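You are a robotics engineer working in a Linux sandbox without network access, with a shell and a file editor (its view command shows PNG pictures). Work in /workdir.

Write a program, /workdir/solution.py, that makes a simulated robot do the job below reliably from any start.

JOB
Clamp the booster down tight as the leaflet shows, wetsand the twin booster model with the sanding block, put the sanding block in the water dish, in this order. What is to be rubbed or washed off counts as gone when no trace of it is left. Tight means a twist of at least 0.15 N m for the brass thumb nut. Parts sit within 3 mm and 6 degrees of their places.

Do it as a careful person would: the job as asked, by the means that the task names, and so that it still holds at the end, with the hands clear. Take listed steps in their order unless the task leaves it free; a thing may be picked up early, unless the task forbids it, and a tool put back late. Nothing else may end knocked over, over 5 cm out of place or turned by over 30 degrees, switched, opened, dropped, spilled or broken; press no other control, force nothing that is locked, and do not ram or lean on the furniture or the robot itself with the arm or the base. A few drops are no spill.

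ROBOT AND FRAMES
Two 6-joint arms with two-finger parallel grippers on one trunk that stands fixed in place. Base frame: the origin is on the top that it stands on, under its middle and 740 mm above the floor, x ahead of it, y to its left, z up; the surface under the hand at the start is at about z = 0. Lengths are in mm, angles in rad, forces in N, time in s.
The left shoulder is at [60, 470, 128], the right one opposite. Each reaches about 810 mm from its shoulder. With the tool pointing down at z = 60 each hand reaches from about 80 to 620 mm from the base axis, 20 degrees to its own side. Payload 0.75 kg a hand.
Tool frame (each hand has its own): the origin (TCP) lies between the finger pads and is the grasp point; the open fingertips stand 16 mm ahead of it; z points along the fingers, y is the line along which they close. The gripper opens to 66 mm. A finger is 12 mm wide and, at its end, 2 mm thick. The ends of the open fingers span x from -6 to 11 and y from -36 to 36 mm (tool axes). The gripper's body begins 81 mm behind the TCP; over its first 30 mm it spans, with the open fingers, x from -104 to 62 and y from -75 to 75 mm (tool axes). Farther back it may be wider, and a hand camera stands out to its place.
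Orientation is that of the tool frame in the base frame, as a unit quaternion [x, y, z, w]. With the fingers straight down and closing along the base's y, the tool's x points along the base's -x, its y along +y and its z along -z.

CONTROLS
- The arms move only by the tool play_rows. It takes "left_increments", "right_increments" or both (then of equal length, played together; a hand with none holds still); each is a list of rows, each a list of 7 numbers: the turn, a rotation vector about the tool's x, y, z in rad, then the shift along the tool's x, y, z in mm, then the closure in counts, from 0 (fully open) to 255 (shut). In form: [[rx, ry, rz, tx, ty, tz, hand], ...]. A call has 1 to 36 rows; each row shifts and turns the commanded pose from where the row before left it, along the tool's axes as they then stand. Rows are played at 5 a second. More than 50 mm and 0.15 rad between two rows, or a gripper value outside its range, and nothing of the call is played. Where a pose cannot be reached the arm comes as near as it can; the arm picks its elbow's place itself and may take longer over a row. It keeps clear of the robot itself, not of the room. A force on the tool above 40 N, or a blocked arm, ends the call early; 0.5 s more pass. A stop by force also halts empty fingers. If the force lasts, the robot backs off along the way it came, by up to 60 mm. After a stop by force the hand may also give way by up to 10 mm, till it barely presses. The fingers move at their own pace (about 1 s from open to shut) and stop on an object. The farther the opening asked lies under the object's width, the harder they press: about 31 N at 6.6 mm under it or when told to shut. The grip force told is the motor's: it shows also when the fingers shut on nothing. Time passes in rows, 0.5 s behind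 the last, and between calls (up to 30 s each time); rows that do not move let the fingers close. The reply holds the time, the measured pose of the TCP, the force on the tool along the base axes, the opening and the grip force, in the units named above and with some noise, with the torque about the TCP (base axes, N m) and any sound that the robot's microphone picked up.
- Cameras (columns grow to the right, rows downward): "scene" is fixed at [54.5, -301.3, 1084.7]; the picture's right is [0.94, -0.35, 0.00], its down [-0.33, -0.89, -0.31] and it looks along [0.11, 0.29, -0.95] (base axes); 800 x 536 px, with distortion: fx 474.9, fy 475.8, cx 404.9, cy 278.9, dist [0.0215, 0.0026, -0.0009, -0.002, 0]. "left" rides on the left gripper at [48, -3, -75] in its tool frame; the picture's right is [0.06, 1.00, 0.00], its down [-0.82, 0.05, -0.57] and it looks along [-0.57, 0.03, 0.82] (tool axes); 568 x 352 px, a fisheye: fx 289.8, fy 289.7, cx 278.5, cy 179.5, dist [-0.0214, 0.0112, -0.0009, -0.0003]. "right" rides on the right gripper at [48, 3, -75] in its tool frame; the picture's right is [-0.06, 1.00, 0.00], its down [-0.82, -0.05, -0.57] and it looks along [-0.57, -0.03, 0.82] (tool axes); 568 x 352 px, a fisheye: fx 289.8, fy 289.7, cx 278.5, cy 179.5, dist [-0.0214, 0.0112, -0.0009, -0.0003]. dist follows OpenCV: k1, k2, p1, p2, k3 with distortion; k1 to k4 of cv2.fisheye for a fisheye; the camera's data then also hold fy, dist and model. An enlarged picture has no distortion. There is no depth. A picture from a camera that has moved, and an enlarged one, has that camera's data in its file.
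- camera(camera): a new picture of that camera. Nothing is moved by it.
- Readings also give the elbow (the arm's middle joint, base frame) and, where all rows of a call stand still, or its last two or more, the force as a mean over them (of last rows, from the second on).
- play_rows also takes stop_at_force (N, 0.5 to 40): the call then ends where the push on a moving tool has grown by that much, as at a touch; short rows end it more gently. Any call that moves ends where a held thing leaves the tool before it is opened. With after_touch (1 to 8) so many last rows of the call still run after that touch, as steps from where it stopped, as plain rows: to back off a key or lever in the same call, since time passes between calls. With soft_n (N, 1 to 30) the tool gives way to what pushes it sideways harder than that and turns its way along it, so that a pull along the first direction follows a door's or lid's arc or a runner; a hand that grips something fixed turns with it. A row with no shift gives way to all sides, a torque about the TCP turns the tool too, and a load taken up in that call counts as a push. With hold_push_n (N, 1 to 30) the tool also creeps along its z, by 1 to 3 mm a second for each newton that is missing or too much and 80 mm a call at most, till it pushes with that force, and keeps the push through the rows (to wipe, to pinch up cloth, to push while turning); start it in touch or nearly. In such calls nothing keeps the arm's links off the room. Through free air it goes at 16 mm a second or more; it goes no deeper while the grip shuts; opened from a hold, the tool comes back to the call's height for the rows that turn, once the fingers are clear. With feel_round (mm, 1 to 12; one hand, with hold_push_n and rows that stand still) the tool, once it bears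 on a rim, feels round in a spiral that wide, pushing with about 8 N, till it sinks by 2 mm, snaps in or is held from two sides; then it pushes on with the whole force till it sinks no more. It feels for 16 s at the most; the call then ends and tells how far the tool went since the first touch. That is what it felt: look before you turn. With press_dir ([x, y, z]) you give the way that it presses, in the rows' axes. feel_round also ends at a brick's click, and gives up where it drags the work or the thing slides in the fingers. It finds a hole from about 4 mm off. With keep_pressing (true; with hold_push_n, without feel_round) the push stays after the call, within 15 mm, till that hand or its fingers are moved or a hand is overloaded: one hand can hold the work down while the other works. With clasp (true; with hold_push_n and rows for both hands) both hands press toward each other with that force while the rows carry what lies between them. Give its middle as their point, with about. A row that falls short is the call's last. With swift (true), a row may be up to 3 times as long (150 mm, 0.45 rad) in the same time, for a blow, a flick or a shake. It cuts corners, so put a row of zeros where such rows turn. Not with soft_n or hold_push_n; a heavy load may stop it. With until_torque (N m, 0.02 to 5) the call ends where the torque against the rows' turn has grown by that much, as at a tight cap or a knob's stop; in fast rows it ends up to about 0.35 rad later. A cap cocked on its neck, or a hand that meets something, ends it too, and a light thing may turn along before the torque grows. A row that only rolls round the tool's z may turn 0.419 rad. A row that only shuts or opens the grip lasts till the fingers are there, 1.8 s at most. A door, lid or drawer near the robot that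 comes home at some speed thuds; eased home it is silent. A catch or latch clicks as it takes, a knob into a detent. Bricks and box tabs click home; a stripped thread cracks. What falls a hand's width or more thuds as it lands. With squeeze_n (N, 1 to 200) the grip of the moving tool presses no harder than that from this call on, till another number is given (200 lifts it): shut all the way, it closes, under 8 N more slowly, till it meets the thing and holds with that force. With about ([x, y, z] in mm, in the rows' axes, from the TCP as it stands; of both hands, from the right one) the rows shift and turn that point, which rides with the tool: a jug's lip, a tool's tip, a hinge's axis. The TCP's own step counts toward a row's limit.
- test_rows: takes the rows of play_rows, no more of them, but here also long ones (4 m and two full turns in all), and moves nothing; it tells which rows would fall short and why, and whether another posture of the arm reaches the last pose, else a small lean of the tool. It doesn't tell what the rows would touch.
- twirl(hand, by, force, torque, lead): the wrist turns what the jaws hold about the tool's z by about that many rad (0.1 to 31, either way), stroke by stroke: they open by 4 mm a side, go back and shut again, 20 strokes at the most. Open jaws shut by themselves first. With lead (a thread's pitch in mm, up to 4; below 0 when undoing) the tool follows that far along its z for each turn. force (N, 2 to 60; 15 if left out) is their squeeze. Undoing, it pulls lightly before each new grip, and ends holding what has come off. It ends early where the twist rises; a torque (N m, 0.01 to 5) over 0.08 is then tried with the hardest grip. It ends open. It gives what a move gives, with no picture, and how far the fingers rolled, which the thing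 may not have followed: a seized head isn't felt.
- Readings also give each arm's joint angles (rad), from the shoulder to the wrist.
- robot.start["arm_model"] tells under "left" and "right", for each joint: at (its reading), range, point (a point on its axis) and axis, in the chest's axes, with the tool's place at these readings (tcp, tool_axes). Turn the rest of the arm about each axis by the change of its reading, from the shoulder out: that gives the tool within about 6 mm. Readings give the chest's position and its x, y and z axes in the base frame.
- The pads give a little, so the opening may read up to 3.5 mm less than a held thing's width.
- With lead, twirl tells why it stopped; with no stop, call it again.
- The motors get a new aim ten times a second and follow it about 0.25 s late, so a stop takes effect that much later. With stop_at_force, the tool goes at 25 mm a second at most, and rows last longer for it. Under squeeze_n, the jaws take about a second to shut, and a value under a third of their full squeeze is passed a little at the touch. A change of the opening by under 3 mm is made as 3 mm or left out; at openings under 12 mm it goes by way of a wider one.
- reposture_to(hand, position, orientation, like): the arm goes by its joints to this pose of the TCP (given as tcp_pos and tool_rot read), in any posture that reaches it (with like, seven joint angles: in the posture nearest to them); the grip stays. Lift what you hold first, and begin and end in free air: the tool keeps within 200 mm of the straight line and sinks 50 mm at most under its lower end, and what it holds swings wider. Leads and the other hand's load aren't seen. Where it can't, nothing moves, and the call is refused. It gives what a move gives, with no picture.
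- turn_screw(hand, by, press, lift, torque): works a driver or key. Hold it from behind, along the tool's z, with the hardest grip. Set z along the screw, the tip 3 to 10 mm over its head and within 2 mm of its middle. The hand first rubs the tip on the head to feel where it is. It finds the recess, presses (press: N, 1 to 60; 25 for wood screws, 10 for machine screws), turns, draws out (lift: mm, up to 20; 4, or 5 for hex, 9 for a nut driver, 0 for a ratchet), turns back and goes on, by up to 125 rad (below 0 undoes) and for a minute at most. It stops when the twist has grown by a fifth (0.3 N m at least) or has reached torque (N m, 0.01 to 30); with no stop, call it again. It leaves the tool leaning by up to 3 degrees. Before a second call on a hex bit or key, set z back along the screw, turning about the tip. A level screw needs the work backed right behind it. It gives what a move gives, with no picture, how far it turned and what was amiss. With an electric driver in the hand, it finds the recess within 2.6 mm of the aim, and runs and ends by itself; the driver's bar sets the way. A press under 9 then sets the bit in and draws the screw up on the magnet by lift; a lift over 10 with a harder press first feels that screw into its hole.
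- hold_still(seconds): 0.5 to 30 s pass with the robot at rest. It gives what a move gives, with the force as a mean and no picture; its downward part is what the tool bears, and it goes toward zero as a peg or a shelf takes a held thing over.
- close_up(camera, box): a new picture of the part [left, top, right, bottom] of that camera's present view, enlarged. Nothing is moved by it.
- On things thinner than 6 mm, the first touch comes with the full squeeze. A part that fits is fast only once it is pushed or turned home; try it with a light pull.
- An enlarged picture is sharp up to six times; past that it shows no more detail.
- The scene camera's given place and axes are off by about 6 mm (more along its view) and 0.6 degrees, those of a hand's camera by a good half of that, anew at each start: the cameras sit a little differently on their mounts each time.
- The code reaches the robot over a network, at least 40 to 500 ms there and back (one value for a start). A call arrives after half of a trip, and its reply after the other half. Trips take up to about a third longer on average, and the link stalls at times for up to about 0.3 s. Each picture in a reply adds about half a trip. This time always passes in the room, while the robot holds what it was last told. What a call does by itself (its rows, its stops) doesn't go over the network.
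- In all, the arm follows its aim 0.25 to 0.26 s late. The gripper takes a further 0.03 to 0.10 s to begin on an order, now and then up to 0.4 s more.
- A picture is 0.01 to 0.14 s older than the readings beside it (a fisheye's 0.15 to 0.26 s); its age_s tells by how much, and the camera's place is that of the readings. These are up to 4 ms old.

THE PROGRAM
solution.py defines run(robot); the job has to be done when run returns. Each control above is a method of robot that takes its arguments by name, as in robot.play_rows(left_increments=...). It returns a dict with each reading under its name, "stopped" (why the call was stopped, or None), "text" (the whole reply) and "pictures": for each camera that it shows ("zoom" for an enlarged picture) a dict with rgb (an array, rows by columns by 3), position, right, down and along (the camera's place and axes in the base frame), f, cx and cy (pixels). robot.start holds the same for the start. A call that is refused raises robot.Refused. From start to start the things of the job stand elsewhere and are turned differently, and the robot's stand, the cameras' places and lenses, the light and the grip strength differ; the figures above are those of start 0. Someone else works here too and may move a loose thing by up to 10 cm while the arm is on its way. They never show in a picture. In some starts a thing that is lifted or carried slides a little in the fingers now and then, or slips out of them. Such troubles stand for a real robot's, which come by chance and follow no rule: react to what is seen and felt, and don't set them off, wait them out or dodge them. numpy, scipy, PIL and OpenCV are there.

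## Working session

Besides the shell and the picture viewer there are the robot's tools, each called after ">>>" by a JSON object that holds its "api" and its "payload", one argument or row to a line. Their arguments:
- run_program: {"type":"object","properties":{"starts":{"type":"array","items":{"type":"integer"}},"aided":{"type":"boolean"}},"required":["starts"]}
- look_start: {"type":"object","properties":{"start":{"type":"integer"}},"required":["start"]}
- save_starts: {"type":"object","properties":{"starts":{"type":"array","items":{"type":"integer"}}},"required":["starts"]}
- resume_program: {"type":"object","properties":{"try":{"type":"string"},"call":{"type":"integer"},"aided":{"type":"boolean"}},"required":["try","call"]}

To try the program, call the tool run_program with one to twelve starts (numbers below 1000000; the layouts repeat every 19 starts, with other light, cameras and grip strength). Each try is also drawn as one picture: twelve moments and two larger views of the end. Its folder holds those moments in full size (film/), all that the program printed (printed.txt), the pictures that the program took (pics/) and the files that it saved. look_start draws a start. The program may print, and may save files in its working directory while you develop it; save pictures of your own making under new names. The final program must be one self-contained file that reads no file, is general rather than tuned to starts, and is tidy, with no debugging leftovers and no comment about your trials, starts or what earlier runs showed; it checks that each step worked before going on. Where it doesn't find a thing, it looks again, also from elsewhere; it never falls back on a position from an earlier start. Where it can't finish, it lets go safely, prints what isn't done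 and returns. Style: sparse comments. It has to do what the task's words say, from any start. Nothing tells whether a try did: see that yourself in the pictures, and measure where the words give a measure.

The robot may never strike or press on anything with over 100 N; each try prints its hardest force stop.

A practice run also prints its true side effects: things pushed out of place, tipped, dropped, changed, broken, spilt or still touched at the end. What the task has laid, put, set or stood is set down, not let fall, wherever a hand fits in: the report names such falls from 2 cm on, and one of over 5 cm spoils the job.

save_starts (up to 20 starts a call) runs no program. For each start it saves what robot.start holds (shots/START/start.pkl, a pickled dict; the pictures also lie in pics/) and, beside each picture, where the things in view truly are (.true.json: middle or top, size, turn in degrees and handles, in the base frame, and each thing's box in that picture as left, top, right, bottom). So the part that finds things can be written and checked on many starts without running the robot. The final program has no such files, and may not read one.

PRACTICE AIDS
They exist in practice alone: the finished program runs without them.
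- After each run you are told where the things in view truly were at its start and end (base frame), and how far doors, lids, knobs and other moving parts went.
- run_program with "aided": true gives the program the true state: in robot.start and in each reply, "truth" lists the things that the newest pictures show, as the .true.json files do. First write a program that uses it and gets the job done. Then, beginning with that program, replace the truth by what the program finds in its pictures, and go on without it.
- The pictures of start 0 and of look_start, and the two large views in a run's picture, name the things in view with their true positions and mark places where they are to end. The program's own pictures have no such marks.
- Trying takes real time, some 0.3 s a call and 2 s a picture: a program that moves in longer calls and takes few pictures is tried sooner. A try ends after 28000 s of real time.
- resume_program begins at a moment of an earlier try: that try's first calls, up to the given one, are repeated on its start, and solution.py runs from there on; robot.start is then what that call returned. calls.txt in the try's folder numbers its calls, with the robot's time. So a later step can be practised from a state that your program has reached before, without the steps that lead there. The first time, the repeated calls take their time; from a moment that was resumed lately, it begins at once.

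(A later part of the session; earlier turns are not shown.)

```bash
cd /workdir && cat src/c_vision.py src/d_search.py
```

```text
# ---------------------------------------------------------------- pictures

class View:
    """One picture with its camera. T is the camera's pose in the base frame."""

    def __init__(self, pic):
        u, _, vt = np.linalg.svd(np.column_stack([pic["right"], pic["down"], pic["along"]]))
        self.T = pose(pic["position"], u @ vt)
        self.rgb = np.asarray(pic["rgb"])
        self.size = np.array(self.rgb.shape[1::-1])
        self.f = np.array([pic["f"], pic.get("fy", pic["f"])], float)
        self.c = np.array([pic["cx"], pic["cy"]], float)
        self.model, self.dist = pic.get("model"), pic.get("dist")
        self.blockers = []

    def pixels(self, P):
        """Pixels of points given in the base frame."""
        C = (np.asarray(P, float) - self.T[:3, 3]) @ self.T[:3, :3]
        xy = C[..., :2] / np.maximum(C[..., 2:], 1e-3)
        if self.model == "fisheye":
            r = np.maximum(norm(xy), 1e-9)[..., None]
            a = np.arctan(r)
            xy = xy * a * np.polyval([*self.dist[::-1], 1], a * a) / r
        elif self.model:
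            k1, k2, p1, p2, k3 = self.dist
            x, y = xy[..., 0], xy[..., 1]
            r2 = x * x + y * y
            k = np.polyval([k3, k2, k1, 1], r2)
            xy = np.stack([x * k + 2 * p1 * x * y + p2 * (r2 + 2 * x * x),
                           y * k + 2 * p2 * x * y + p1 * (r2 + 2 * y * y)], -1)
        return xy * self.f + self.c

    def under(self, uv, z):
        """The points at height z that the pixels show, in a picture without distortion."""
        rays = np.concatenate([(uv - self.c) / self.f, np.ones_like(uv[..., :1])], -1) @ self.T[:3, :3].T
        return self.T[:3, 3] + rays * (z - self.T[2, 3]) / rays[..., 2:]

    def inside(self, uv, margin=2):
        return ((uv >= margin) & (uv <= self.size - 1 - margin)).all(-1)

    def scale(self, p):
        """Pixels per mm near the point p."""
        return self.f[0] / max((p - self.T[:3, 3]) @ self.T[:3, 2], 20.0)

    def hidden(self, P):
        out = np.zeros(len(P), bool)
        for shape, T, grow in self.blockers:
            out |= shape.hides(apply(inv(T), P), apply(inv(T), self.T[:3, 3]), grow)
        return out

    def smooth(self):
        return cv2.GaussianBlur(self.rgb.astype(np.float32), (0, 0), 0.7)


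def enlarged(robot, camera, low, high):
    box = np.clip([low, high], 0, np.shape(robot.start["pictures"][camera]["rgb"])[1::-1])
    return View(robot.close_up(camera=camera, box=box.astype(int).ravel().tolist())["pictures"]["zoom"])


def tones(rgb):
    """Log brightness and two log colour ratios: a shadow changes little but the first."""
    return np.log(rgb + 28) @ np.array([[1 / 3, 1.6, 0], [1 / 3, -1.6, 1.2], [1 / 3, 0, -1.2]], np.float32)


def sample(image, uv):
    uv = uv.astype(np.float32)
    return cv2.remap(image, uv[..., 0], uv[..., 1], cv2.INTER_LINEAR, borderMode=cv2.BORDER_REPLICATE)


def edge_points(view, shape, T, count=420, cut=True):
    """Evenly spread visible edge points (shape frame), their tangents and weights."""
    eye = apply(inv(T), view.T[:3, 3])
    a, b, weight = shape.seen_edges(eye)
    span = norm(np.cross(b - a, unit((a + b) / 2 - eye))) / norm((a + b) / 2 - eye) * weight
    total = np.r_[0, np.cumsum(span)]
    at = (np.arange(count) + 0.5) / count * total[-1]
    i = np.clip(np.searchsorted(total, at) - 1, 0, len(a) - 1)
    P = a[i] + (b - a)[i] * ((at - total[i]) / np.maximum(span[i], 1e-12))[:, None]
    world, keep = apply(T, P), ~shape.hides(P, eye)
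    if cut:
        keep &= view.inside(view.pixels(world), 3) & ((world - view.T[:3, 3]) @ view.T[:3, 2] > 15) & ~view.hidden(world)
    return P[keep], unit(b - a)[i][keep], np.minimum(weight[i][keep], 1.0)


def edge_frames(view, T, P, tangent):
    uv = view.pixels(apply(T, P))
    along = unit(view.pixels(apply(T, P + 0.1 * tangent)) - uv)
    return uv, along, along[:, ::-1] * [1, -1]


def edge_peaks(view, uv, along, across, reach, gains, keep=4):
    """The clearest picture edges across each model edge: signed distances (px) and clarity (0 to 1)."""
    s = np.arange(-reach - 2, reach + 3, dtype=float)
    grid = uv[:, None] + s[None, :, None] * across[:, None]
    lines = [sample(view.smooth, grid + k * along[:, None]) for k in (-1.5, 0, 1.5)]
    mean = sum(lines) / 3
    step, tone = norm(mean[:, 2:] - mean[:, :-2]), tones(mean)
    before, here, after = step[:, :-2], step[:, 1:-1], step[:, 2:]
    contrast = norm((tone[:, 3:-1] - tone[:, 1:-3]) * gains)
    sideways = norm((tones(lines[2]) - tones(lines[0]))[:, 2:-2] * gains)
    strength = np.maximum(contrast - 0.7 * sideways - 0.012, 0) * ((here >= before) & (here > after))
    fine = 0.5 * (before - after) / np.minimum(before - 2 * here + after, -1e-9)
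    place = s[2:-2] + np.clip(fine, -0.5, 0.5)
    best = np.argsort(-strength, axis=1)[:, :keep]
    strength = np.take_along_axis(strength, best, 1)
    return np.take_along_axis(place, best, 1), strength ** 2 / (strength ** 2 + 0.07 ** 2)


def pixel_rates(view, T, P, across):
    """How far each edge point moves across its edge (px) per unit of a nudge of T."""
    world = apply(T, P)
    uv = view.pixels(world)
    rates = np.stack([((view.pixels(world + 0.05 * e) - uv) * across).sum(1) / 0.05 for e in np.eye(3)], 1)
    return np.c_[rates, np.cross(world - T[:3, 3], rates)]


class Fit:
    """A pose, the share of its edges found (in all, and in the worst direction) and in sight, and its information."""

    def __init__(self, T, score=0.0, worst=0.0, sight=0.0, info=None):
        self.T, self.score, self.worst, self.sight, self.info = T, score, worst, sight, info


def fit_edges(view, shape, T, prior, reaches=(16, 8, 4, 3), anchor=None, count=420):
    """Refines the pose T on the picture's edges. prior: 6 x 6 information of the offset from the anchor."""
    anchor = T if anchor is None else anchor
    count = int(count / np.clip(len(edge_points(view, shape, T, 100)[0]) / 80, 0.25, 1))
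    for reach in reaches:
        P, tangent, weight = edge_points(view, shape, T, count)
        if len(P) < 12:
            return Fit(T)
        uv, along, across = edge_frames(view, T, P, tangent)
        place, clarity = edge_peaks(view, uv, along, across, reach, shape.gains, 4 if reach < 10 else 6)
        J, x, start = pixel_rates(view, T, P, across), np.zeros(6), offset(T, anchor)
        for sigma in np.geomspace(reach * 0.55, max(reach * 0.16, 0.6), 7):
            miss = place - (J @ x)[:, None]
            like = clarity * np.exp(-0.5 * (miss / sigma) ** 2)
            share = like / (like.sum(1, keepdims=True) + 0.15) * weight[:, None] * 0.2 / sigma ** 2
            H = (J * share.sum(1)[:, None]).T @ J + prior
            x = x + np.linalg.solve(H, J.T @ (share * miss).sum(1) - prior @ (start + x))
        T = nudged(T, x)
    miss = place - (J @ x)[:, None]
    hit = (clarity * np.exp(-0.5 * (miss / 1.0) ** 2)).max(1)
    ways = np.arange(12) * np.pi / 12
    facing = (across @ [np.cos(ways), np.sin(ways)]) ** 4 * weight[:, None] + 1e-6
    return Fit(T, hit @ weight / weight.sum(), (hit @ facing / facing.sum(0)).min(), len(P) / count, H)


def belief(mm, degrees, axes=np.eye(3)):
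    """Information matrix from standard deviations along the given axes."""
    sigma = np.r_[np.broadcast_to(mm, 3), np.broadcast_to(degrees, 3) * DEG]
    both = np.kron(np.eye(2), axes)
    return both @ np.diag(sigma ** -2.0) @ both.T



def edge_maps(rgb, gains, zoom):
    """How clear an edge of each of eight directions lies at or next to each pixel of the resized picture."""
    small = cv2.resize(rgb, None, fx=zoom, fy=zoom, interpolation=cv2.INTER_AREA if zoom < 1 else cv2.INTER_LINEAR)
    tone = tones(cv2.GaussianBlur(small.astype(np.float32), (0, 0), 0.7)) * gains
    gx, gy = (cv2.Sobel(tone, cv2.CV_32F, *d, ksize=3, scale=0.25) for d in ((1, 0), (0, 1)))
    xx, xy, yy = (gx * gx).sum(2), (gx * gy).sum(2), (gy * gy).sum(2)
    angles = np.arange(8, dtype=np.float32) * np.pi / 8
    steps = [np.sqrt(np.abs(c * c * xx + 2 * c * s * xy + s * s * yy)) for c, s in zip(np.cos(angles), np.sin(angles))]
    maps = []
    for k in range(8):
        strength = np.maximum(steps[k] - steps[k - 4] - 0.012, 0) ** 2
        maps.append(cv2.GaussianBlur(strength / (strength + 0.07 ** 2), (0, 0), 0.6))
    return np.pad(maps, ((0, 0), (1, 1), (1, 1)))


def edge_ways(across):
    return np.round(np.arctan2(across[:, 1], across[:, 0]) * 8 / np.pi).astype(int) % 8


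def sweep(view, shape, starts, mm, keep=4):
    """The best matches among level shifts of the poses in starts, by up to mm."""
    step = max(1.3, mm / 24)
    zoom = min(1.5 / (step * view.scale(starts[0][:3, 3])), 1.0)
    line = np.arange(-(mm // step), mm // step + 1) * step
    shifts = np.stack(np.meshgrid(line, line, 0.0), -1).reshape(-1, 3)
    corners = shifts[[0, len(line) - 1, -len(line), -1], None]
    span = view.pixels(np.vstack([apply(T, shape.points) for T in starts]) + corners).reshape(-1, 2)
    low = np.clip(span.min(0) - 12, 0, view.size - 24).astype(int)
    high = np.clip(span.max(0) + 12, low + 24, view.size).astype(int)
    maps = edge_maps(view.rgb[low[1]:high[1], low[0]:high[0]], shape.gains, zoom)
    found = []
    for T in starts:
        P, tangent, weight = edge_points(view, shape, T, 150)
        if len(P) < 12:
            continue
        way = edge_ways(edge_frames(view, T, P, tangent)[2])
        uv = np.round((view.pixels(apply(T, P) + shifts[:, None]) - low + 0.5) * zoom + 0.5).astype(int)
        uv = np.clip(uv, 0, np.array(maps.shape[:0:-1]) - 1)
        score = (maps[way, uv[..., 1], uv[..., 0]] @ weight / weight.sum()).reshape(len(line), -1)
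        peaks = np.flatnonzero(score == ndimage.maximum_filter(score, 5))
        found += [(score.flat[i], moved(T, shifts[i])) for i in peaks[np.argsort(-score.flat[peaks])[:keep]]]
    return [T for _, T in sorted(found, key=lambda item: -item[0])[:keep]]


def turned(T, degrees, step=3.0):
    """T turned about the vertical in steps, by up to so many degrees either way."""
    count = int(np.ceil(degrees / step))
    return [nudged(T, np.r_[0, 0, 0, 0, 0, k * step * DEG]) for k in sorted(range(-count, count + 1), key=abs)]


def best_fit(view, shape, starts, prior, anchor=None, shakes=4):
    """The best edge fit from the starts, and from poses scattered round the leader."""
    px = view.scale(starts[0][:3, 3])
    reaches = [int(np.clip(mm * px, least, 22)) for mm, least in ((4, 6), (2, 4), (1, 3), (0.6, 3))]
    fits = [(fit_edges(view, shape, T, prior, reaches, anchor), T) for T in starts]
    best, start = max(fits, key=lambda item: item[0].score)
    noise = np.random.default_rng(0)
    spread = np.minimum(np.sqrt(np.diag(np.linalg.inv(prior))), [1.5, 1.5, 2.5, 0.06, 0.06, 0.03])
    for _ in range(shakes):
        fit = fit_edges(view, shape, nudged(best.T, noise.normal(0, spread)), prior, reaches[1:],
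                        start if anchor is None else anchor)
        best = max(best, fit, key=lambda item: item.score)
    return best


def overhead(views, low=(0, -590), high=(600, 510), px=1.5):
    """Pictures taken from one place, joined as if the camera had looked straight down on the top."""
    eye = views[0].T[:3, 3]
    xs, ys = np.arange(low[0] + 1.5 / px, high[0], 4 / px), np.arange(high[1] - 1.5 / px, low[1], -4 / px)
    ground = np.stack([*np.meshgrid(xs, ys), np.zeros((len(ys), len(xs)))], -1)
    rgb, depth = np.zeros((4 * len(ys), 4 * len(xs), 3), np.uint8), np.zeros((4 * len(ys), 4 * len(xs)), np.float32)
    for view in views:
        uv = cv2.resize(view.pixels(ground).astype(np.float32), None, fx=4, fy=4)
        margin = np.minimum(uv, view.size.astype(np.float32) - 1 - uv).min(-1)
        rgb[margin > depth] = sample(view.rgb, uv)[margin > depth]
        depth = np.maximum(depth, margin)
    rgb[depth == 0] = rgb[depth > 0].mean(0)
    return View(dict(rgb=rgb, position=eye, right=EX, down=-EY, along=-EZ, f=px * eye[2],
                     cx=(eye[0] - low[0]) * px, cy=(high[1] - eye[1]) * px))


def mosaic(lens, close_up):
    """What a camera sees of the top, joined from enlarged parts of its view."""
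    grid = np.stack(np.meshgrid(np.arange(20, 561, 20), np.arange(-540, 461, 20), 10.0), -1).reshape(-1, 3)
    grid = grid[lens.inside(lens.pixels(grid)) & ~lens.hidden(grid)]
    uv, tile = lens.pixels(grid), lens.size * lens.scale(grid.mean(0)) / 1.7
    corner = (uv.min(0) + uv.max(0) - np.ceil(np.ptp(uv, axis=0) / tile) * tile) / 2
    return overhead([close_up(corner + cell * tile - 4, corner + (cell + 1) * tile + 4)
                     for cell in np.unique((uv - corner) // tile, axis=0)])


def scan(view, shape, starts, step, bonus, keep):
    """The best matches anywhere in an overhead view, among level shifts of the poses in starts."""
    zoom = view.T[2, 3] / (view.f[0] * step)
    maps, border = edge_maps(view.rgb, shape.gains, zoom)[:, 1:-1, 1:-1], int(norm(shape.hi - shape.lo) / step) + 20
    rows, columns = maps.shape[1:]
    maps = np.pad(maps, ((0, 0), (border, border), (border, border)))
    cell = int(view.T[2, 3] * (0.1 + 0.03 * step) / step)
    score, choice = np.zeros((rows, columns), np.float32), np.zeros((rows, columns), int)

    def place(row, column):
        return view.under((np.array([column, row]) + 0.5) / zoom - 0.5, 0.0)

    for r, c in itertools.product(range(0, rows, cell), range(0, columns, cell)):
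        best, chosen = score[r:r + cell, c:c + cell], choice[r:r + cell, c:c + cell]
        h, w = best.shape
        windows = np.lib.stride_tricks.sliding_window_view(maps, (h, w), (1, 2))
        for i, start in enumerate(starts):
            T = moved(start, place(r + h // 2, c + w // 2))
            P, tangent, weight = edge_points(view, shape, T, 100, cut=False)
            uv, _, across = edge_frames(view, T, P, tangent)
            u, v = np.round((uv + 0.5) * zoom - 0.5).astype(int).T + border - [[w // 2], [h // 2]]
            seen = windows[edge_ways(across), v.clip(0, windows.shape[1] - 1), u.clip(0, windows.shape[2] - 1)]
            ways = (tangent[:, :2].T ** 2 * weight).astype(np.float32)
            here = np.sqrt(np.tensordot(ways / ways.sum(1, keepdims=True), seen, 1).prod(0))
            chosen[here > best], best[here > best] = i, here[here > best]
    score += cv2.resize(bonus, (columns, rows))
    peaks = np.argwhere(score == ndimage.maximum_filter(score, int(min(shape.hi - shape.lo) / step) * 2 + 1))
    return [moved(starts[choice[r, c]], place(r, c)) for r, c in sorted(peaks, key=lambda p: -score[p[0], p[1]])[:keep]]
```

```bash
cd /workdir && cat src/e_kin.py src/f_hand.py src/g_world.py
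```

```text
# ---------------------------------------------------------------- arm geometry

JOINTS = [0, 1, 3, 4, 5, 6]
DOWN = np.diag([-1.0, 1.0, -1.0])


def screw(axis, point, angle):
    K = np.array([[0, -axis[2], axis[1]], [axis[2], 0, -axis[0]], [-axis[1], axis[0], 0]])
    R = np.eye(3) + np.sin(angle) * K + (1 - np.cos(angle)) * K @ K
    return pose(point - R @ point, R)


def angle_about(axis, a, b):
    a, b = a - axis * (axis @ a), b - axis * (axis @ b)
    return np.arctan2(axis @ np.cross(a, b), a @ b)


class Chain:
    """Six joints: a turntable, two parallel hinges and a ball wrist."""

    def __init__(self, model, chest):
        self.range = np.array(model["range"], float)[JOINTS]
        self.axes = unit(np.array(model["axis"], float)[JOINTS]) @ chest[:3, :3].T
        self.points = apply(chest, np.array(model["point"], float)[JOINTS])
        u, _, vt = np.linalg.svd(np.array(model["tool_axes"], float).T)
        self.tool = chest @ pose(model["tcp"], u @ vt)
        links = self.links(-np.array(model["at"], float)[JOINTS])
        self.axes = np.array([T[:3, :3] @ a for T, a in zip(links, self.axes)])
        self.points = np.array([apply(T, p) for T, p in zip(links, self.points)])
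        self.tool = links[-1] @ self.tool
        self.shoulder, self.wrist = self.points[1], apply(inv(self.tool), self.points[4])
        self.upper, self.fore = self.points[2] - self.points[1], self.points[4] - self.points[2]
        self.span = norm(self.upper) + norm(self.fore)

    def links(self, q):
        return list(itertools.accumulate(map(screw, self.axes, self.points, q), np.matmul))

    def forward(self, q):
        return self.links(q)[-1] @ self.tool

    def jacobian(self, q):
        links = self.links(q)
        tip = (links[-1] @ self.tool)[:3, 3]
        axes = np.array([T[:3, :3] @ a for T, a in zip(links, self.axes)])
        points = np.array([apply(T, p) for T, p in zip(links, self.points)])
        return np.vstack([np.cross(axes, tip - points).T, axes.T])

    def slack(self, T):
        """How much farther the wrist could be stretched out, in mm."""
        return self.span - norm(apply(T, self.wrist) - self.shoulder)

    def refine(self, q, T):
        """The joint angles next to q that give the pose T."""
        weights = np.array([1, 1, 1, 200, 200, 200])
        for _ in range(2):
            J = self.jacobian(q) * weights[:, None]
            q = q + np.linalg.solve(J.T @ J + 10 * np.eye(6), J.T @ (offset(T, self.forward(q)) * weights))
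        return q

    def inverse(self, T):
        """Joint angles with the elbow up and the wrist bent down, for a pose within reach."""
        a, w = self.axes, apply(T, self.wrist) - self.shoulder
        q = np.zeros(6)
        q[0] = angle_about(a[0], EX, w)
        w = screw(a[0], np.zeros(3), -q[0])[:3, :3] @ w
        bend = (w @ w - self.upper @ self.upper - self.fore @ self.fore) / (2 * norm(self.upper) * norm(self.fore))
        q[2] = np.arccos(np.clip(bend, -1, 1)) * np.sign(a[2][1]) - angle_about(a[2], self.upper, self.fore)
        q[1] = angle_about(a[1], self.upper + screw(a[2], np.zeros(3), q[2])[:3, :3] @ self.fore, w)
        R = self.links(q[:3])[-1][:3, :3].T @ T[:3, :3] @ self.tool[:3, :3].T
        spin = R @ a[5]
        q[4] = np.arccos(np.clip(spin @ a[5], -1, 1))
        q[3] = angle_about(a[3], screw(a[4], np.zeros(3), q[4])[:3, :3] @ a[5], spin)
        rest = (screw(a[3], np.zeros(3), q[3]) @ screw(a[4], np.zeros(3), q[4]))[:3, :3].T @ R
        q[5] = angle_about(a[5], a[4], rest @ a[4])
        return q



# ---------------------------------------------------------------- one arm with its gripper and camera

MOUNTS = {"left": pose((48, -2.93, -74.7), rot(np.array([-28.07, -26.4, 83.62]) * DEG)),
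          "right": pose((48, 2.93, -74.7), rot(np.array([-26.84, -28.52, 90.24]) * DEG))}
FINGERS = shift(3.2)
FULL_OPENING = 66.0
FRICTION = np.array([3, 11, 7, 2.5, 4, 4]) * 1e-3
RUN_UP = np.array([14, 22, 16, -16, -20, 16]) * 1e-3
BODY = Shape().box(-104, 62, -75, 75, -190, -81).box(28, 78, -25, 25, -100, -58).done()


class Mishap(Exception):
    """A step did not go as planned."""


@functools.lru_cache
def hand_points(gap):
    """Points on the fingers and the body, in the tool frame."""
    depth = np.array([0, 4, 9, 15, 22, 30, 42, 56, 75, 97])[:, None, None] / 97
    fingers = [c[:4] + (c[4:] - c[:4]) * depth for c in finger_shape(gap).corners]
    underside = np.stack(np.meshgrid(np.linspace(-104, 62, 7), np.linspace(-75, 75, 7), -81.0), -1)
    return np.vstack([apply(FINGERS, np.reshape(fingers, (-1, 3))), underside.reshape(-1, 3), BODY.points])


def hands_apart(A, gap_a, B, gap_b):
    """The least distance between two hands at the poses A and B."""
    distances = []
    for T, own, other in ((inv(A) @ B, gap_a, gap_b), (inv(B) @ A, gap_b, gap_a)):
        points = apply(T, hand_points(round(other)))
        distances += [BODY.distance(points).min(), finger_shape(round(own)).distance(apply(inv(FINGERS), points)).min()]
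    return min(distances)


class Hand:
    """Poses are true ones: the joints' zero errors and the camera's mount are corrected here."""

    def __init__(self, robot, side):
        self.robot, self.side = robot, side
        self.sign = 1 if side == "left" else -1
        self.chain = Chain(robot.start["arm_model"][side], shift(z=robot.start["chest position"][2]))
        self.lens = View(robot.start["pictures"][side])
        self.mount, self.error = MOUNTS[side], np.zeros(6)
        self.sag, self.way = np.array([0, 4, 0, 0, 2, 0]) * 1e-3, np.zeros(6)
        self.closure = 0
        self.load, self.hold = None, None
        self.note(robot.start)
        self.aim, self.aim_known = self.read, False

    def note(self, reply):
        position, quaternion, angles, self.gap, self.force = (
            reply[f"{self.side}_{key}"] for key in ("tcp_pos", "tool_rot", "joint angles", "finger_gap", "force"))
        self.read = pose(position, Rotation.from_quat(quaternion).as_matrix())
        self.q = self.chain.refine(np.array(angles)[JOINTS], self.read)
        self.reply = reply

    @property
    def T(self):
        return self.chain.forward(self.q + self.error)

    def joints(self, T, slack=3.0, margin=0.02):
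        """The joint readings that put the tool at T, or None."""
        if self.chain.slack(T) < slack:
            return None
        q = self.chain.inverse(T) - self.error
        low, high = self.chain.range.T
        return q if (q > low + margin).all() and (q < high - margin).all() and q[4] > 0.1 + margin else None

    def lifted(self, T, height):
        """T raised, and drawn in toward the shoulder as far as the reach asks for."""
        T = moved(T, height * EZ)
        arm = apply(T, self.chain.wrist) - self.chain.shoulder
        most = np.sqrt(max((self.chain.span - 6) ** 2 - arm[2] ** 2, 0))
        return moved(T, -unit(arm * [1, 1, 0]) * max(norm(arm[:2]) - most, 0))

    def rows_to(self, T):
        """Rows are rounded as the robot rounds them, so that the commanded pose stays known."""
        step = offset(T, self.aim)
        rows = []
        for point in between(self.aim, T, int(max(norm(step[:3]) / 48, norm(step[3:]) / 0.145)) + 1):
            change = inv(self.aim) @ point
            spin, way = rotvec(change).round(3), change[:3, 3].round(1)
            self.aim = self.aim @ pose(way, rot(spin))
            rows.append([*spin.tolist(), *way.tolist(), self.closure])
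        return rows

    def command(self, q):
        return self.chain.forward(q - self.sag + FRICTION * self.way)

    def assume_rest(self):
        """After the robot has changed the commanded pose by itself."""
        self.aim, self.aim_known = self.command(self.q), False

    def send(self, rows, **options):
        """Plays the rows. False where they ended early."""
        for i in range(0, len(rows), 36):
            self.note(self.robot.play_rows(**{f"{self.side}_increments": rows[i:i + 36]}, **options))
            dbg_call(self, options)  #dbg
            early = bool(self.reply["stopped"]) or "short" in self.reply["text"]
            if early or "hold_push_n" in options:
                self.assume_rest()
            if early:
                return False
        return True

    def follow(self, path, free=True, **options):
        """Goes through the joint readings in path, leading each joint by its friction."""
        rows, anchor = [], self.q - 0.003 * self.way
        for q in path:
            anchor = np.clip(anchor, q - 0.003, q + 0.003)
            self.way = (q - anchor) / 0.003
            rows += self.rows_to(self.command(q))
        sliding = ((path[-1] - np.array([self.q] + path)) * self.way).max(0) > 0.012
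        done = self.send(rows + self.rows_to(self.aim), **options)
        if done and free:
            self.sag = np.clip(self.sag + 0.7 * (self.q - path[-1]) * sliding, -0.05, 0.05)
        return done

    def path_to(self, goal, step):
        way = offset(goal, self.T)
        count = int(max(norm(way[:3]) / step, norm(way[3:]) / 0.08)) + 1
        path = [self.joints(T, 1, 0) for T in between(self.T, goal, count)]
        if any(q is None for q in path) or np.abs(np.diff([self.q] + path, axis=0)).max() > 0.6:
            raise Mishap(f"the {self.side} arm cannot go straight there")
        return path

    def go_on(self, goal, step, **options):
        """Goes on in the same direction as before, so with the same lag. False where it was stopped."""
        lag = self.chain.refine(self.q, self.aim) - self.q
        rows = [row for q in self.path_to(goal, step) for row in self.rows_to(self.chain.forward(q + lag))]
        return self.send(rows + self.rows_to(self.aim), **options)

    def stroke(self, strokes):
        """Plays short straight strokes, each given by its poses and a lead. Gives the mean force at their end."""
        rows = []
        for poses, lead in strokes:
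            path = [self.joints(T, 1, 0) for T in poses]
            if any(q is None for q in path):
                raise Mishap(f"the {self.side} arm does not reach there")
            self.way = np.clip(self.way + (path[-1] - path[0]) / 0.003, -1, 1)
            aims = [moved(self.command(q), lead) for q in path]
            rows += [row for T in between(self.aim, aims[0], 2) + aims[1:] for row in self.rows_to(T)]
        if not self.send(rows + self.rows_to(self.aim) * 3):
            raise Mishap(f"the {self.side} arm was stopped on its way")
        return np.array(self.reply.get(f"{self.side}_mean force", self.force))

    def pressing(self, force, way):
        """The options of a call that pushes along the way with that force."""
        ahead = self.chain.forward(self.path_to(moved(self.T, 20 * way), 20)[-1])
        way = self.aim[:3, :3].T @ unit(ahead[:3, 3] - self.chain.forward(self.q)[:3, 3])
        return dict(hold_push_n=force, press_dir=way.tolist())

    def press(self, force, depth, way=-EZ, **options):
        """Creeps along the way, by about that depth, till the tool pushes with that force."""
        return self.send(self.rows_to(self.aim) * min(int(6 + depth / 2.5), 36), **self.pressing(force, way), **options)

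    def move(self, goal, step=15.0, free=True, **options):
        if not self.follow(self.path_to(goal, step), free, **options):
            raise Mishap(f"the {self.side} arm was stopped on its way")

    def settle(self, goal, mm=0.6, tries=5):
        """Comes down to the goal from the same side till it is hit: friction spoils small corrections."""
        end = self.joints(goal)
        if end is None:
            raise Mishap(f"the {self.side} arm does not reach there")
        for _ in range(tries):
            if not self.follow([end - RUN_UP * share for share in (1, 1, 0.6, 0.3, 0.1, 0)]):
                raise Mishap(f"the {self.side} arm was stopped on its way")
            if norm(offset(self.T, goal)[:3] * [1, 1, 0.5]) < mm:
                break
        dbg('settle', _, offset(self.T, goal) * [1, 1, 1, 57, 57, 57])  #dbg

    def resync(self):
        """Makes the commanded pose known again after the robot has changed it by itself."""
        if not self.aim_known:
            self.note(self.robot.reposture_to(
                hand=self.side, position=self.aim[:3, 3].tolist(), like=list(self.reply[f"{self.side}_joint angles"]),
                orientation=Rotation.from_matrix(self.aim[:3, :3]).as_quat().tolist()))
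            self.aim_known = True

    def open(self, width):
        self.closure = int(np.clip(255 * (1 - width / FULL_OPENING), 0, 255))
        self.send(self.rows_to(self.aim))

    def shut(self):
        self.closure = 255
        self.send(self.rows_to(self.aim) * 3)

    def roll(self, angle, step=0.41, **options):
        """Turns the last joint alone, clockwise as seen from behind the tool. False where it was stopped."""
        count = int(abs(angle) / step) + 1
        step = round(float(angle) / count, 3)
        self.aim = self.aim @ turn(EZ, count * step)
        return self.send([[0, 0, step, 0, 0, 0, self.closure]] * count + self.rows_to(self.aim), **options)

    @property
    def rolled(self):
        return -self.sign * self.q[5]

    def twist(self):
        """The torque against a clockwise roll."""
        return -self.read[:3, 2] @ self.reply[f"{self.side}_wrist_torque"]

    def lens_at(self, T):
        """The camera as it would stand with the tool at T."""
        self.lens.T, self.lens.blockers = T @ self.mount, [(finger_shape(round(self.gap)), T @ FINGERS, 1.0)]
        return self.lens

    def look(self, points):
        """An enlarged picture of the part of the camera's view that holds the points."""
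        uv = np.clip(self.lens_at(self.T).pixels(points), (50, 0), self.lens.size - (50, 0))
        middle, half = (uv.min(0) + uv.max(0)) / 2, np.maximum(np.ptp(uv, axis=0) / 2 + 6, 120)
        return self.close_up(middle - half, middle + half)

    def close_up(self, low, high):
        view = enlarged(self.robot, self.side, low, high)
        view.q = self.chain.refine(self.q, view.T @ inv(MOUNTS[self.side]))
        view.tool = self.chain.forward(view.q + self.error)
        view.T = view.tool @ self.mount
        view.blockers = [(finger_shape(round(self.gap)), view.tool @ FINGERS, 1.0)]
        dbg_view(view, self.gap)  #dbg
        return view


# ---------------------------------------------------------------- what stands where

COUNTS = {"plate": 1, "booster": 1, "dish": 1, "saddle": 3, "block": 1, "nut": 2, "bar": 2}


class Thing:
    """doubt: how far off its place may be, in mm. seat: its pose on the plate. rest: a measured pose."""

    def __init__(self, kind, T, doubt=12.0):
        self.kind, self.shape, self.T, self.doubt = kind, SHAPES[kind], T, doubt
        self.seat, self.rest = None, None
        self.turned, self.twists = 0.0, []

    @property
    def centre(self):
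        return apply(self.T, self.shape.centre)

    @property
    def across(self):
        """Which of its axes lie about level."""
        return np.arange(3) != np.abs(self.T[2, :3]).argmax()

    def outline(self, grow=0.0):
        return apply(self.T, list(itertools.product(*zip(self.shape.lo - grow * self.across, self.shape.hi + grow * self.across))))

    def beside(self, P):
        """How far the points lie outside its footprint, negative inside."""
        out = (np.abs(apply(inv(self.T), P) - self.shape.centre) - self.shape.hi + self.shape.centre)[..., self.across]
        return norm(np.maximum(out, 0)) + np.minimum(out.max(-1), 0)


ROBOT = Shape().lathe([(55, 0, 0), (55, 30, 0)]).lathe([(28, 0, 0), (28, 900, 0)])
for side in (-1, 1):
    ROBOT.lathe([(105, 0, 0), (105, 14, 0)], shift(60, side * 470)).lathe([(65, 0, 0), (65, 150, 0)], shift(60, side * 470))
ROBOT.done()


class World:
    def __init__(self):
        self.things, self.board = [], None

    def all(self, kind):
        return [thing for thing in self.things if thing.kind == kind]

    @property
    def plate(self):
        return self.all("plate")[0]

    def missing(self, *kinds):
        return sum(COUNTS[kind] - len(self.all(kind)) for kind in kinds or COUNTS)

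    def put(self, thing, T, doubt):
        thing.T, thing.doubt = T, doubt
        for other in self.things:
            if thing.kind == "plate" and other.seat is not None:
                other.T, other.doubt = T @ other.seat, doubt

    def ground(self, P):
        height = np.where(self.board.beside(P) < 0, BOARD_TOP, 0.0)
        for plate in self.all("plate"):
            height = np.where(plate.beside(P) < 0, BOARD_TOP + PLATE_TOP, height)
        for dish in self.all("dish"):
            height = np.where(norm((P - dish.centre)[..., :2]) < 45, dish.T[2, 3] + DISH_FLOOR, height)
        return height

    def before_leaflet(self, P):
        """Distance from the leaflet, which leans away behind the board."""
        return (self.board.outline()[:, 0].max() + 8 + 0.7 * P[:, 2] - P[:, 0]) * 0.82

    def clearance(self, T, gap, skip=()):
        """The least distance between a hand at T and everything else, up to 20 mm."""
        points, fingers = apply(T, hand_points(round(gap))), finger_shape(round(gap))
        least = min(20.0, ROBOT.distance(points).min(), self.before_leaflet(points).min(), 630 - np.abs(points[:, 1]).max())
        for thing in self.things:
            near = points[thing.beside(points) < 20]
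            if len(near) and thing not in skip:
                corners = apply(inv(T) @ thing.T, thing.shape.points)
                least = min(least, thing.shape.distance(apply(inv(thing.T), near)).min(), BODY.distance(corners).min(),
                            fingers.distance(apply(inv(FINGERS), corners)).min())
        return least

    def ceiling(self, P):
        """The height from which points may travel freely."""
        if self.missing():
            return np.full(len(P), 125.0)
        over_plate = np.clip(150 - 0.7 * self.plate.beside(P), 68, 120)
        return np.maximum(over_plate, P[:, 2] + (15 - self.before_leaflet(P)) / 0.57)

    def room_for(self, thing, T):
        """Whether the thing would stand level and free at T."""
        sides = (np.linspace(a, b, int((b - a) / 14) + 2) for a, b in zip(thing.shape.lo, thing.shape.hi))
        P = apply(T, np.stack(np.meshgrid(*sides), -1).reshape(-1, 3))
        edge = self.board.beside(P)
        if edge.max() > -8 and edge.min() < 12 or min(ROBOT.distance(P).min(), self.before_leaflet(P).min()) < 15:
            return False
        return all(other.beside(P).min() > 12 + min(other.doubt, 15) for other in self.things if other is not thing)


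# ---------------------------------------------------------------- grasps

class Grasp:
    """A tool pose in a thing's frame, with the fingertips at `tips`, leaning by pitch between the pads."""

    def __init__(self, tips, across, width, pitch=0.0, cost=0.0, down=-EZ, play=8.0, aside=0.0):
        self.width, self.opening, self.pitch = width, width + 2 * play, pitch
        self.cost, self.upright = cost + abs(pitch) / 12, down[2] < 0
        level = pose(tips, np.column_stack([np.cross(across, down), across, down]))
        self.T = level @ shift(aside, 0, -5) @ turn(EY, pitch * DEG) @ shift(z=-11) @ inv(FINGERS)


def grasps_for(kind):
    """Grasps from above for each way in which the thing can lie."""
    signs, holds = (1, -1), []

    def add(tips, across, width, **options):
        holds.extend(Grasp(tips, s * across, width, pitch, **options) for s in signs for pitch in (0, 10, -10, 20, -20, 32, -32))

    if kind in ("saddle", "bar"):
        tips, middle, height = (5.0, 10.5, 21) if kind == "saddle" else (14.5, 17, 10)
        for y, z, cost in [(0, tips, 0), (14, min(tips, 9), 3), (-14, min(tips, 9), 3), (28, 5, 5), (-28, 5, 5)]:
            add((0, y, z), EX, 14, cost=cost)
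        add((0, 0, 17), EX, 14, down=EZ)
        for s in signs:
            add((3 * s, 0, middle), EZ, height, down=s * EX)
    elif kind == "nut":
        for way in (rot(EZ * a * DEG) @ EY for a in range(0, 180, 30)):
            add((0, 0, 5), way, 26, aside=3.2)
            add((0, 0, 13), way, 26, down=EZ)
        for s in signs:
            add((7 * s, 0, 8), EZ, 16, down=s * EX)
    elif kind == "booster":
        for x, y in itertools.product((-19, 19, -35, 35), (-TUBE_Y, TUBE_Y)):
            add((x, y, 6), EY, 30, cost=abs(x) / 15, play=4.5)
    else:
        add((0, 0, 9), EY, 28)
        add((0, 0, 17), EX, 44, down=EZ)
        for s in signs:
            add((0, 6 * s, 12), EX, 44, down=s * EY)
            add((-8 * s, 0, 12), EZ, 24, down=s * EX)
    return holds


GRASPS = {kind: grasps_for(kind) for kind in ("saddle", "bar", "nut", "booster", "block")}



# ---------------------------------------------------------------- finding things

TINTS = {"saddle": ((-0.5, -0.5), 0.3), "bar": ((0.35, 0.33), 0.33), "nut": ((0.37, 0.82), 0.25), "block": ((0.28, 0.7), 0.25)}


def rests_of(kind):
    """The ways in which a thing can lie, upright first, with its middle above the origin."""
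    shape = SHAPES[kind]
    rolls = [(EY, 0), (EY, 90), (EY, -90), (EY, 180), (EX, 90), (EX, -90)][:6 if kind == "block" else 4 if kind in TINTS else 1]
    poses = [turn(axis, roll * DEG) @ pose(-shape.centre) for axis, roll in rolls]
    return [moved(T, -apply(T, shape.points)[:, 2].min() * EZ) for T in poses]


RESTS = {kind: rests_of(kind) for kind in SHAPES}
BLOCK_SKIN = np.array([p for p in itertools.product((-22, -18, -9, 0, 9, 18, 22), (-13.6, -10, -3, 3, 10, 13.6), (0, 2, 9, 15, 21, 23.9))
                       if (abs(p[0]) > 20) + (abs(p[1]) > 12) + (abs(p[2] - 12) > 11) == 1])


def level(thing):
    """The level frame under a thing, from which RESTS give its poses."""
    axis = thing.T[:3, 1] if abs(thing.T[2, 1]) < 0.7 else np.cross(EZ, thing.T[:3, 0])
    lowest = apply(thing.T, thing.shape.points)[:, 2].min()
    return pose((*thing.centre[:2], lowest), rot(EZ * np.arctan2(-axis[0], axis[1])))


def lying(thing):
    """The level pose that is most like the thing's own."""
    return min((level(thing) @ rest for rest in RESTS[thing.kind]), key=lambda T: norm(T[2, :3] - thing.T[2, :3]))


def leanings(thing, board):
    """Poses of a thing that lies across the board's edge."""
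    edge = board.beside(thing.outline())
    if edge.min() > 8 or edge.max() < -8 or thing.kind == "plate":
        return []
    out = unit(np.array([board.beside(thing.centre + e) - board.beside(thing.centre - e) for e in np.eye(3)]))
    most = min(np.arctan(2 * BOARD_TOP / np.ptp(thing.outline() @ out)), 22 * DEG)
    return [pose(thing.centre, rot(np.cross(EZ, out) * most * k) @ lying(thing)[:3, :3]) @ pose(-thing.shape.centre) for k in (0.55, 1)]


def paper_miss(view, T):
    """How badly the block's yellow body and black paper match the picture at T."""
    P = BLOCK_SKIN[~SHAPES["block"].hides(BLOCK_SKIN, apply(inv(T), view.T[:3, 3]))]
    yellow, paper = tones(sample(view.smooth, view.pixels(apply(T, P))[None]))[0, :, 2] > 0.42, P[:, 2] < 4
    return (~yellow & ~paper).sum() / ((~paper).sum() + 30) + (yellow & paper).sum() / (paper.sum() + 6)


def tube_tops(booster, xs, angles):
    """Points on top of the two tubes, by tube, angle and x."""
    x, angle = np.meshgrid(xs, angles)
    return apply(booster, [np.stack([x, y + TUBE_R * np.sin(angle), TUBE_R * (1 + np.cos(angle))], -1) for y in (TUBE_Y, -TUBE_Y)])


def unrolled(view, tops):
    """The log brightness at such points, and which of them are in sight."""
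    uv, grey = view.pixels(tops), view.rgb.mean(2).astype(np.float32)
    seen = view.inside(uv) & ~view.hidden(tops.reshape(-1, 3)).reshape(tops.shape[:-1])
    return np.log([sample(grey, strip) + 10 for strip in uv]), seen


def by_seams(view, booster, ways=(1, -1)):
    """The booster's pose slid along its axis, and turned end for end if need be, till its seams match the picture."""
    xs, slides = np.arange(-104, 104, 0.2), np.arange(-18, 18, 0.2)
    tops = tube_tops(booster, xs, np.linspace(-0.6, 0.6, 15))
    strips, seen = unrolled(view, tops)
    lines = np.median(ndimage.gaussian_filter1d(strips, 2, order=2) * seen, axis=1)
    power = ndimage.gaussian_filter1d(lines ** 2, 5) + 3e-8
    clarity = np.log(power / ndimage.median_filter(power, (1, 120))).clip(0, 4) - 1
    clarity = (clarity * seen.mean(1) * (unit(view.T[:3, 3] - tops[:, 7]) @ booster[:3, 2]).clip(0)).sum(0)
    clarity = ndimage.gaussian_filter1d(clarity, 4)
    scores = np.array([np.interp(slides[:, None] + way * SEAMS, xs, clarity).sum(1) - (slides / 14) ** 2 + way / 2 for way in ways])
    i, k = np.unravel_index(scores.argmax(), scores.shape)
    dbg('seams', ways[i], slides[k].round(1), scores.max().round(1), 'next', np.where((np.abs(slides - slides[k]) < 4) & (np.arange(len(ways)) == i)[:, None], -9, scores).max().round(1))  #dbg
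    return booster @ shift(slides[k]) @ turn(EZ, np.arccos(ways[i])) if scores.max() > 2 else booster


def locate(view, thing, board=None):
    """The best fit of the thing near where it is thought to be. Given the board, also in other ways of lying."""
    doubt = thing.doubt + 2
    prior = belief((10, 10, min(doubt, 6)), (5, 5, 6)) if thing.rest is None else belief((10, 10, 1.5), (0.25, 0.25, 6))

    def match(T):
        round_about = thing.kind in ("nut", "dish") and abs(T[2, 2]) > 0.7
        degrees = 0 if round_about else 90 if thing.kind in ("nut", "block") and T is not thing.T else min(doubt / 2, 9)
        starts = sweep(view, thing.shape, turned(T, degrees, 4 if thing.kind in TINTS else 2), doubt)
        return best_fit(view, thing.shape, starts, prior, thing.rest) if starts else Fit(T)

    def merit(fit):
        return fit.score - (0.6 * paper_miss(view, fit.T) if thing.kind == "block" else 0)

    best = match(thing.T)
    if board and merit(best) < 0.78:
        others = [level(thing) @ rest for rest in RESTS[thing.kind]]
        fits = [match(T) for T in others if T[2, :3] @ thing.T[2, :3] < 0.7] + [match(T) for T in leanings(thing, board)]
        best = max([best] + fits, key=lambda fit: merit(fit) + 0.08 * (fit.T[2, 2] > 0.7) + 0.04 * (fit is best))
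    return best


def grounded(view, thing, T, height):
    """T slid along the line of sight till the thing's lowest point is at that height."""
    ray = T[:3, 3] - view.T[:3, 3]
    return moved(T, ray * (height - apply(T, thing.shape.points)[:, 2].min()) / ray[2])


def laid_flat(view, thing, height):
    return grounded(view, thing, pose(thing.centre, lying(thing)[:3, :3]) @ pose(-thing.shape.centre), height)


def tint_map(view, kind, grey):
    if kind not in TINTS:
        return np.zeros(view.rgb.shape[:2], np.float32)
    tint, spread = TINTS[kind]
    like = np.exp(-0.5 * (norm(tones(view.smooth)[..., 1:] - grey - tint) / spread) ** 2)
    return cv2.GaussianBlur(like.astype(np.float32), (0, 0), 6 * view.f[0] / view.T[2, 3])


def find_board(view):
    starts = [T for z in (0, -12, 12) for T in turned(shift(z=z) @ turn(EZ, np.pi / 2), 10, 1)]
    board = Thing("board", scan(view, SHAPES["board"], starts, 6.0, tint_map(view, "board", 0), 1)[0], 8.0)
    fit = best_fit(view, board.shape, [board.T], belief(10, (1, 1, 3)))
    dbg('board', fmt(fit.T), round(fit.score, 2))  #dbg
    board.T = pose(grounded(view, board, pose(fit.T[:3, 3]), 0)[:3, 3], rot(EZ * heading(fit.T)))
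    return board if fit.score > 0.28 else None


def find_all(view, world, kind, count):
    """Up to so many things of the kind that the world does not hold yet, each with the score of its fit."""
    grid = np.stack(np.meshgrid(np.linspace(-380, 380, 40), np.linspace(-140, 140, 15), BOARD_TOP), -1).reshape(1, -1, 3)
    uv = view.pixels(apply(world.board.T, grid))
    grey = np.median(np.vstack([tones(sample(view.smooth, uv))[view.inside(uv)], np.zeros(3)]), axis=0)[1:]
    tint = tint_map(view, kind, grey)
    degrees, step = {"plate": (2, 4.0), "booster": (2.5, 4.0), "nut": (360, 2.0), "dish": (360, 3.0)}.get(kind, (4, 1.7))
    starts = [shift(z=6) @ turn(EZ, a * DEG) for a in np.arange(0, 360 if kind == "booster" else 180, degrees)]
    others = [other for other in world.things if not (other.kind in ("plate", "dish") and kind in TINTS)]

    def free(P):
        return np.min([world.before_leaflet(P), ROBOT.distance(P)] + [other.beside(P) - 3 for other in others], axis=0) > 2

    pixels = np.stack(np.mgrid[:tint.shape[0]:6, :tint.shape[1]:6][::-1], -1)
    bonus = (0.1 if kind == "bar" else 0.4) * tint[::6, ::6] + free(view.under(pixels.reshape(-1, 2), 15.0)).reshape(pixels.shape[:2])
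    found = []
    for T in scan(view, SHAPES[kind], starts, step, bonus, count + (4 if kind in TINTS else 2)):
        thing = Thing(kind, T, 6.0)
        thing.T[2, 3] = world.ground(thing.outline()).mean()
        fit = locate(view, thing, world.board)
        thing.T = grounded(view, thing, fit.T, max(world.ground(thing.outline(-3)).mean() - 1, 0))
        thing.doubt = 11 / unit(view.T[:3, 3] - thing.centre)[2]
        colour = sample(tint, view.pixels(np.vstack([thing.centre, thing.outline(-4)]))[None]).mean() if kind in TINTS else 0.5
        dbg('  candidate', kind, fmt(fit.T), round(fit.score, 2), round(fit.worst, 2), round(fit.sight, 2), round(float(colour), 2))  #dbg
        ray = unit(thing.centre - view.T[:3, 3])
        known = any(norm(np.cross(other.centre - thing.centre, ray)) < 15 for other in world.all(kind))
        if fit.score > 0.5 and fit.worst > 0.3 and fit.sight > 0.3 and colour > 0.15 and free(thing.centre[None]) and not known:
            found.append((fit.score + fit.worst + 0.3 * colour, fit.score, thing))
    things = []
    for _, score, thing in sorted(found, key=lambda item: -item[0]):
        if all(other.beside(thing.centre) > 3 for other, _ in things):
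            things.append((thing, score))
    return things[:count]
```

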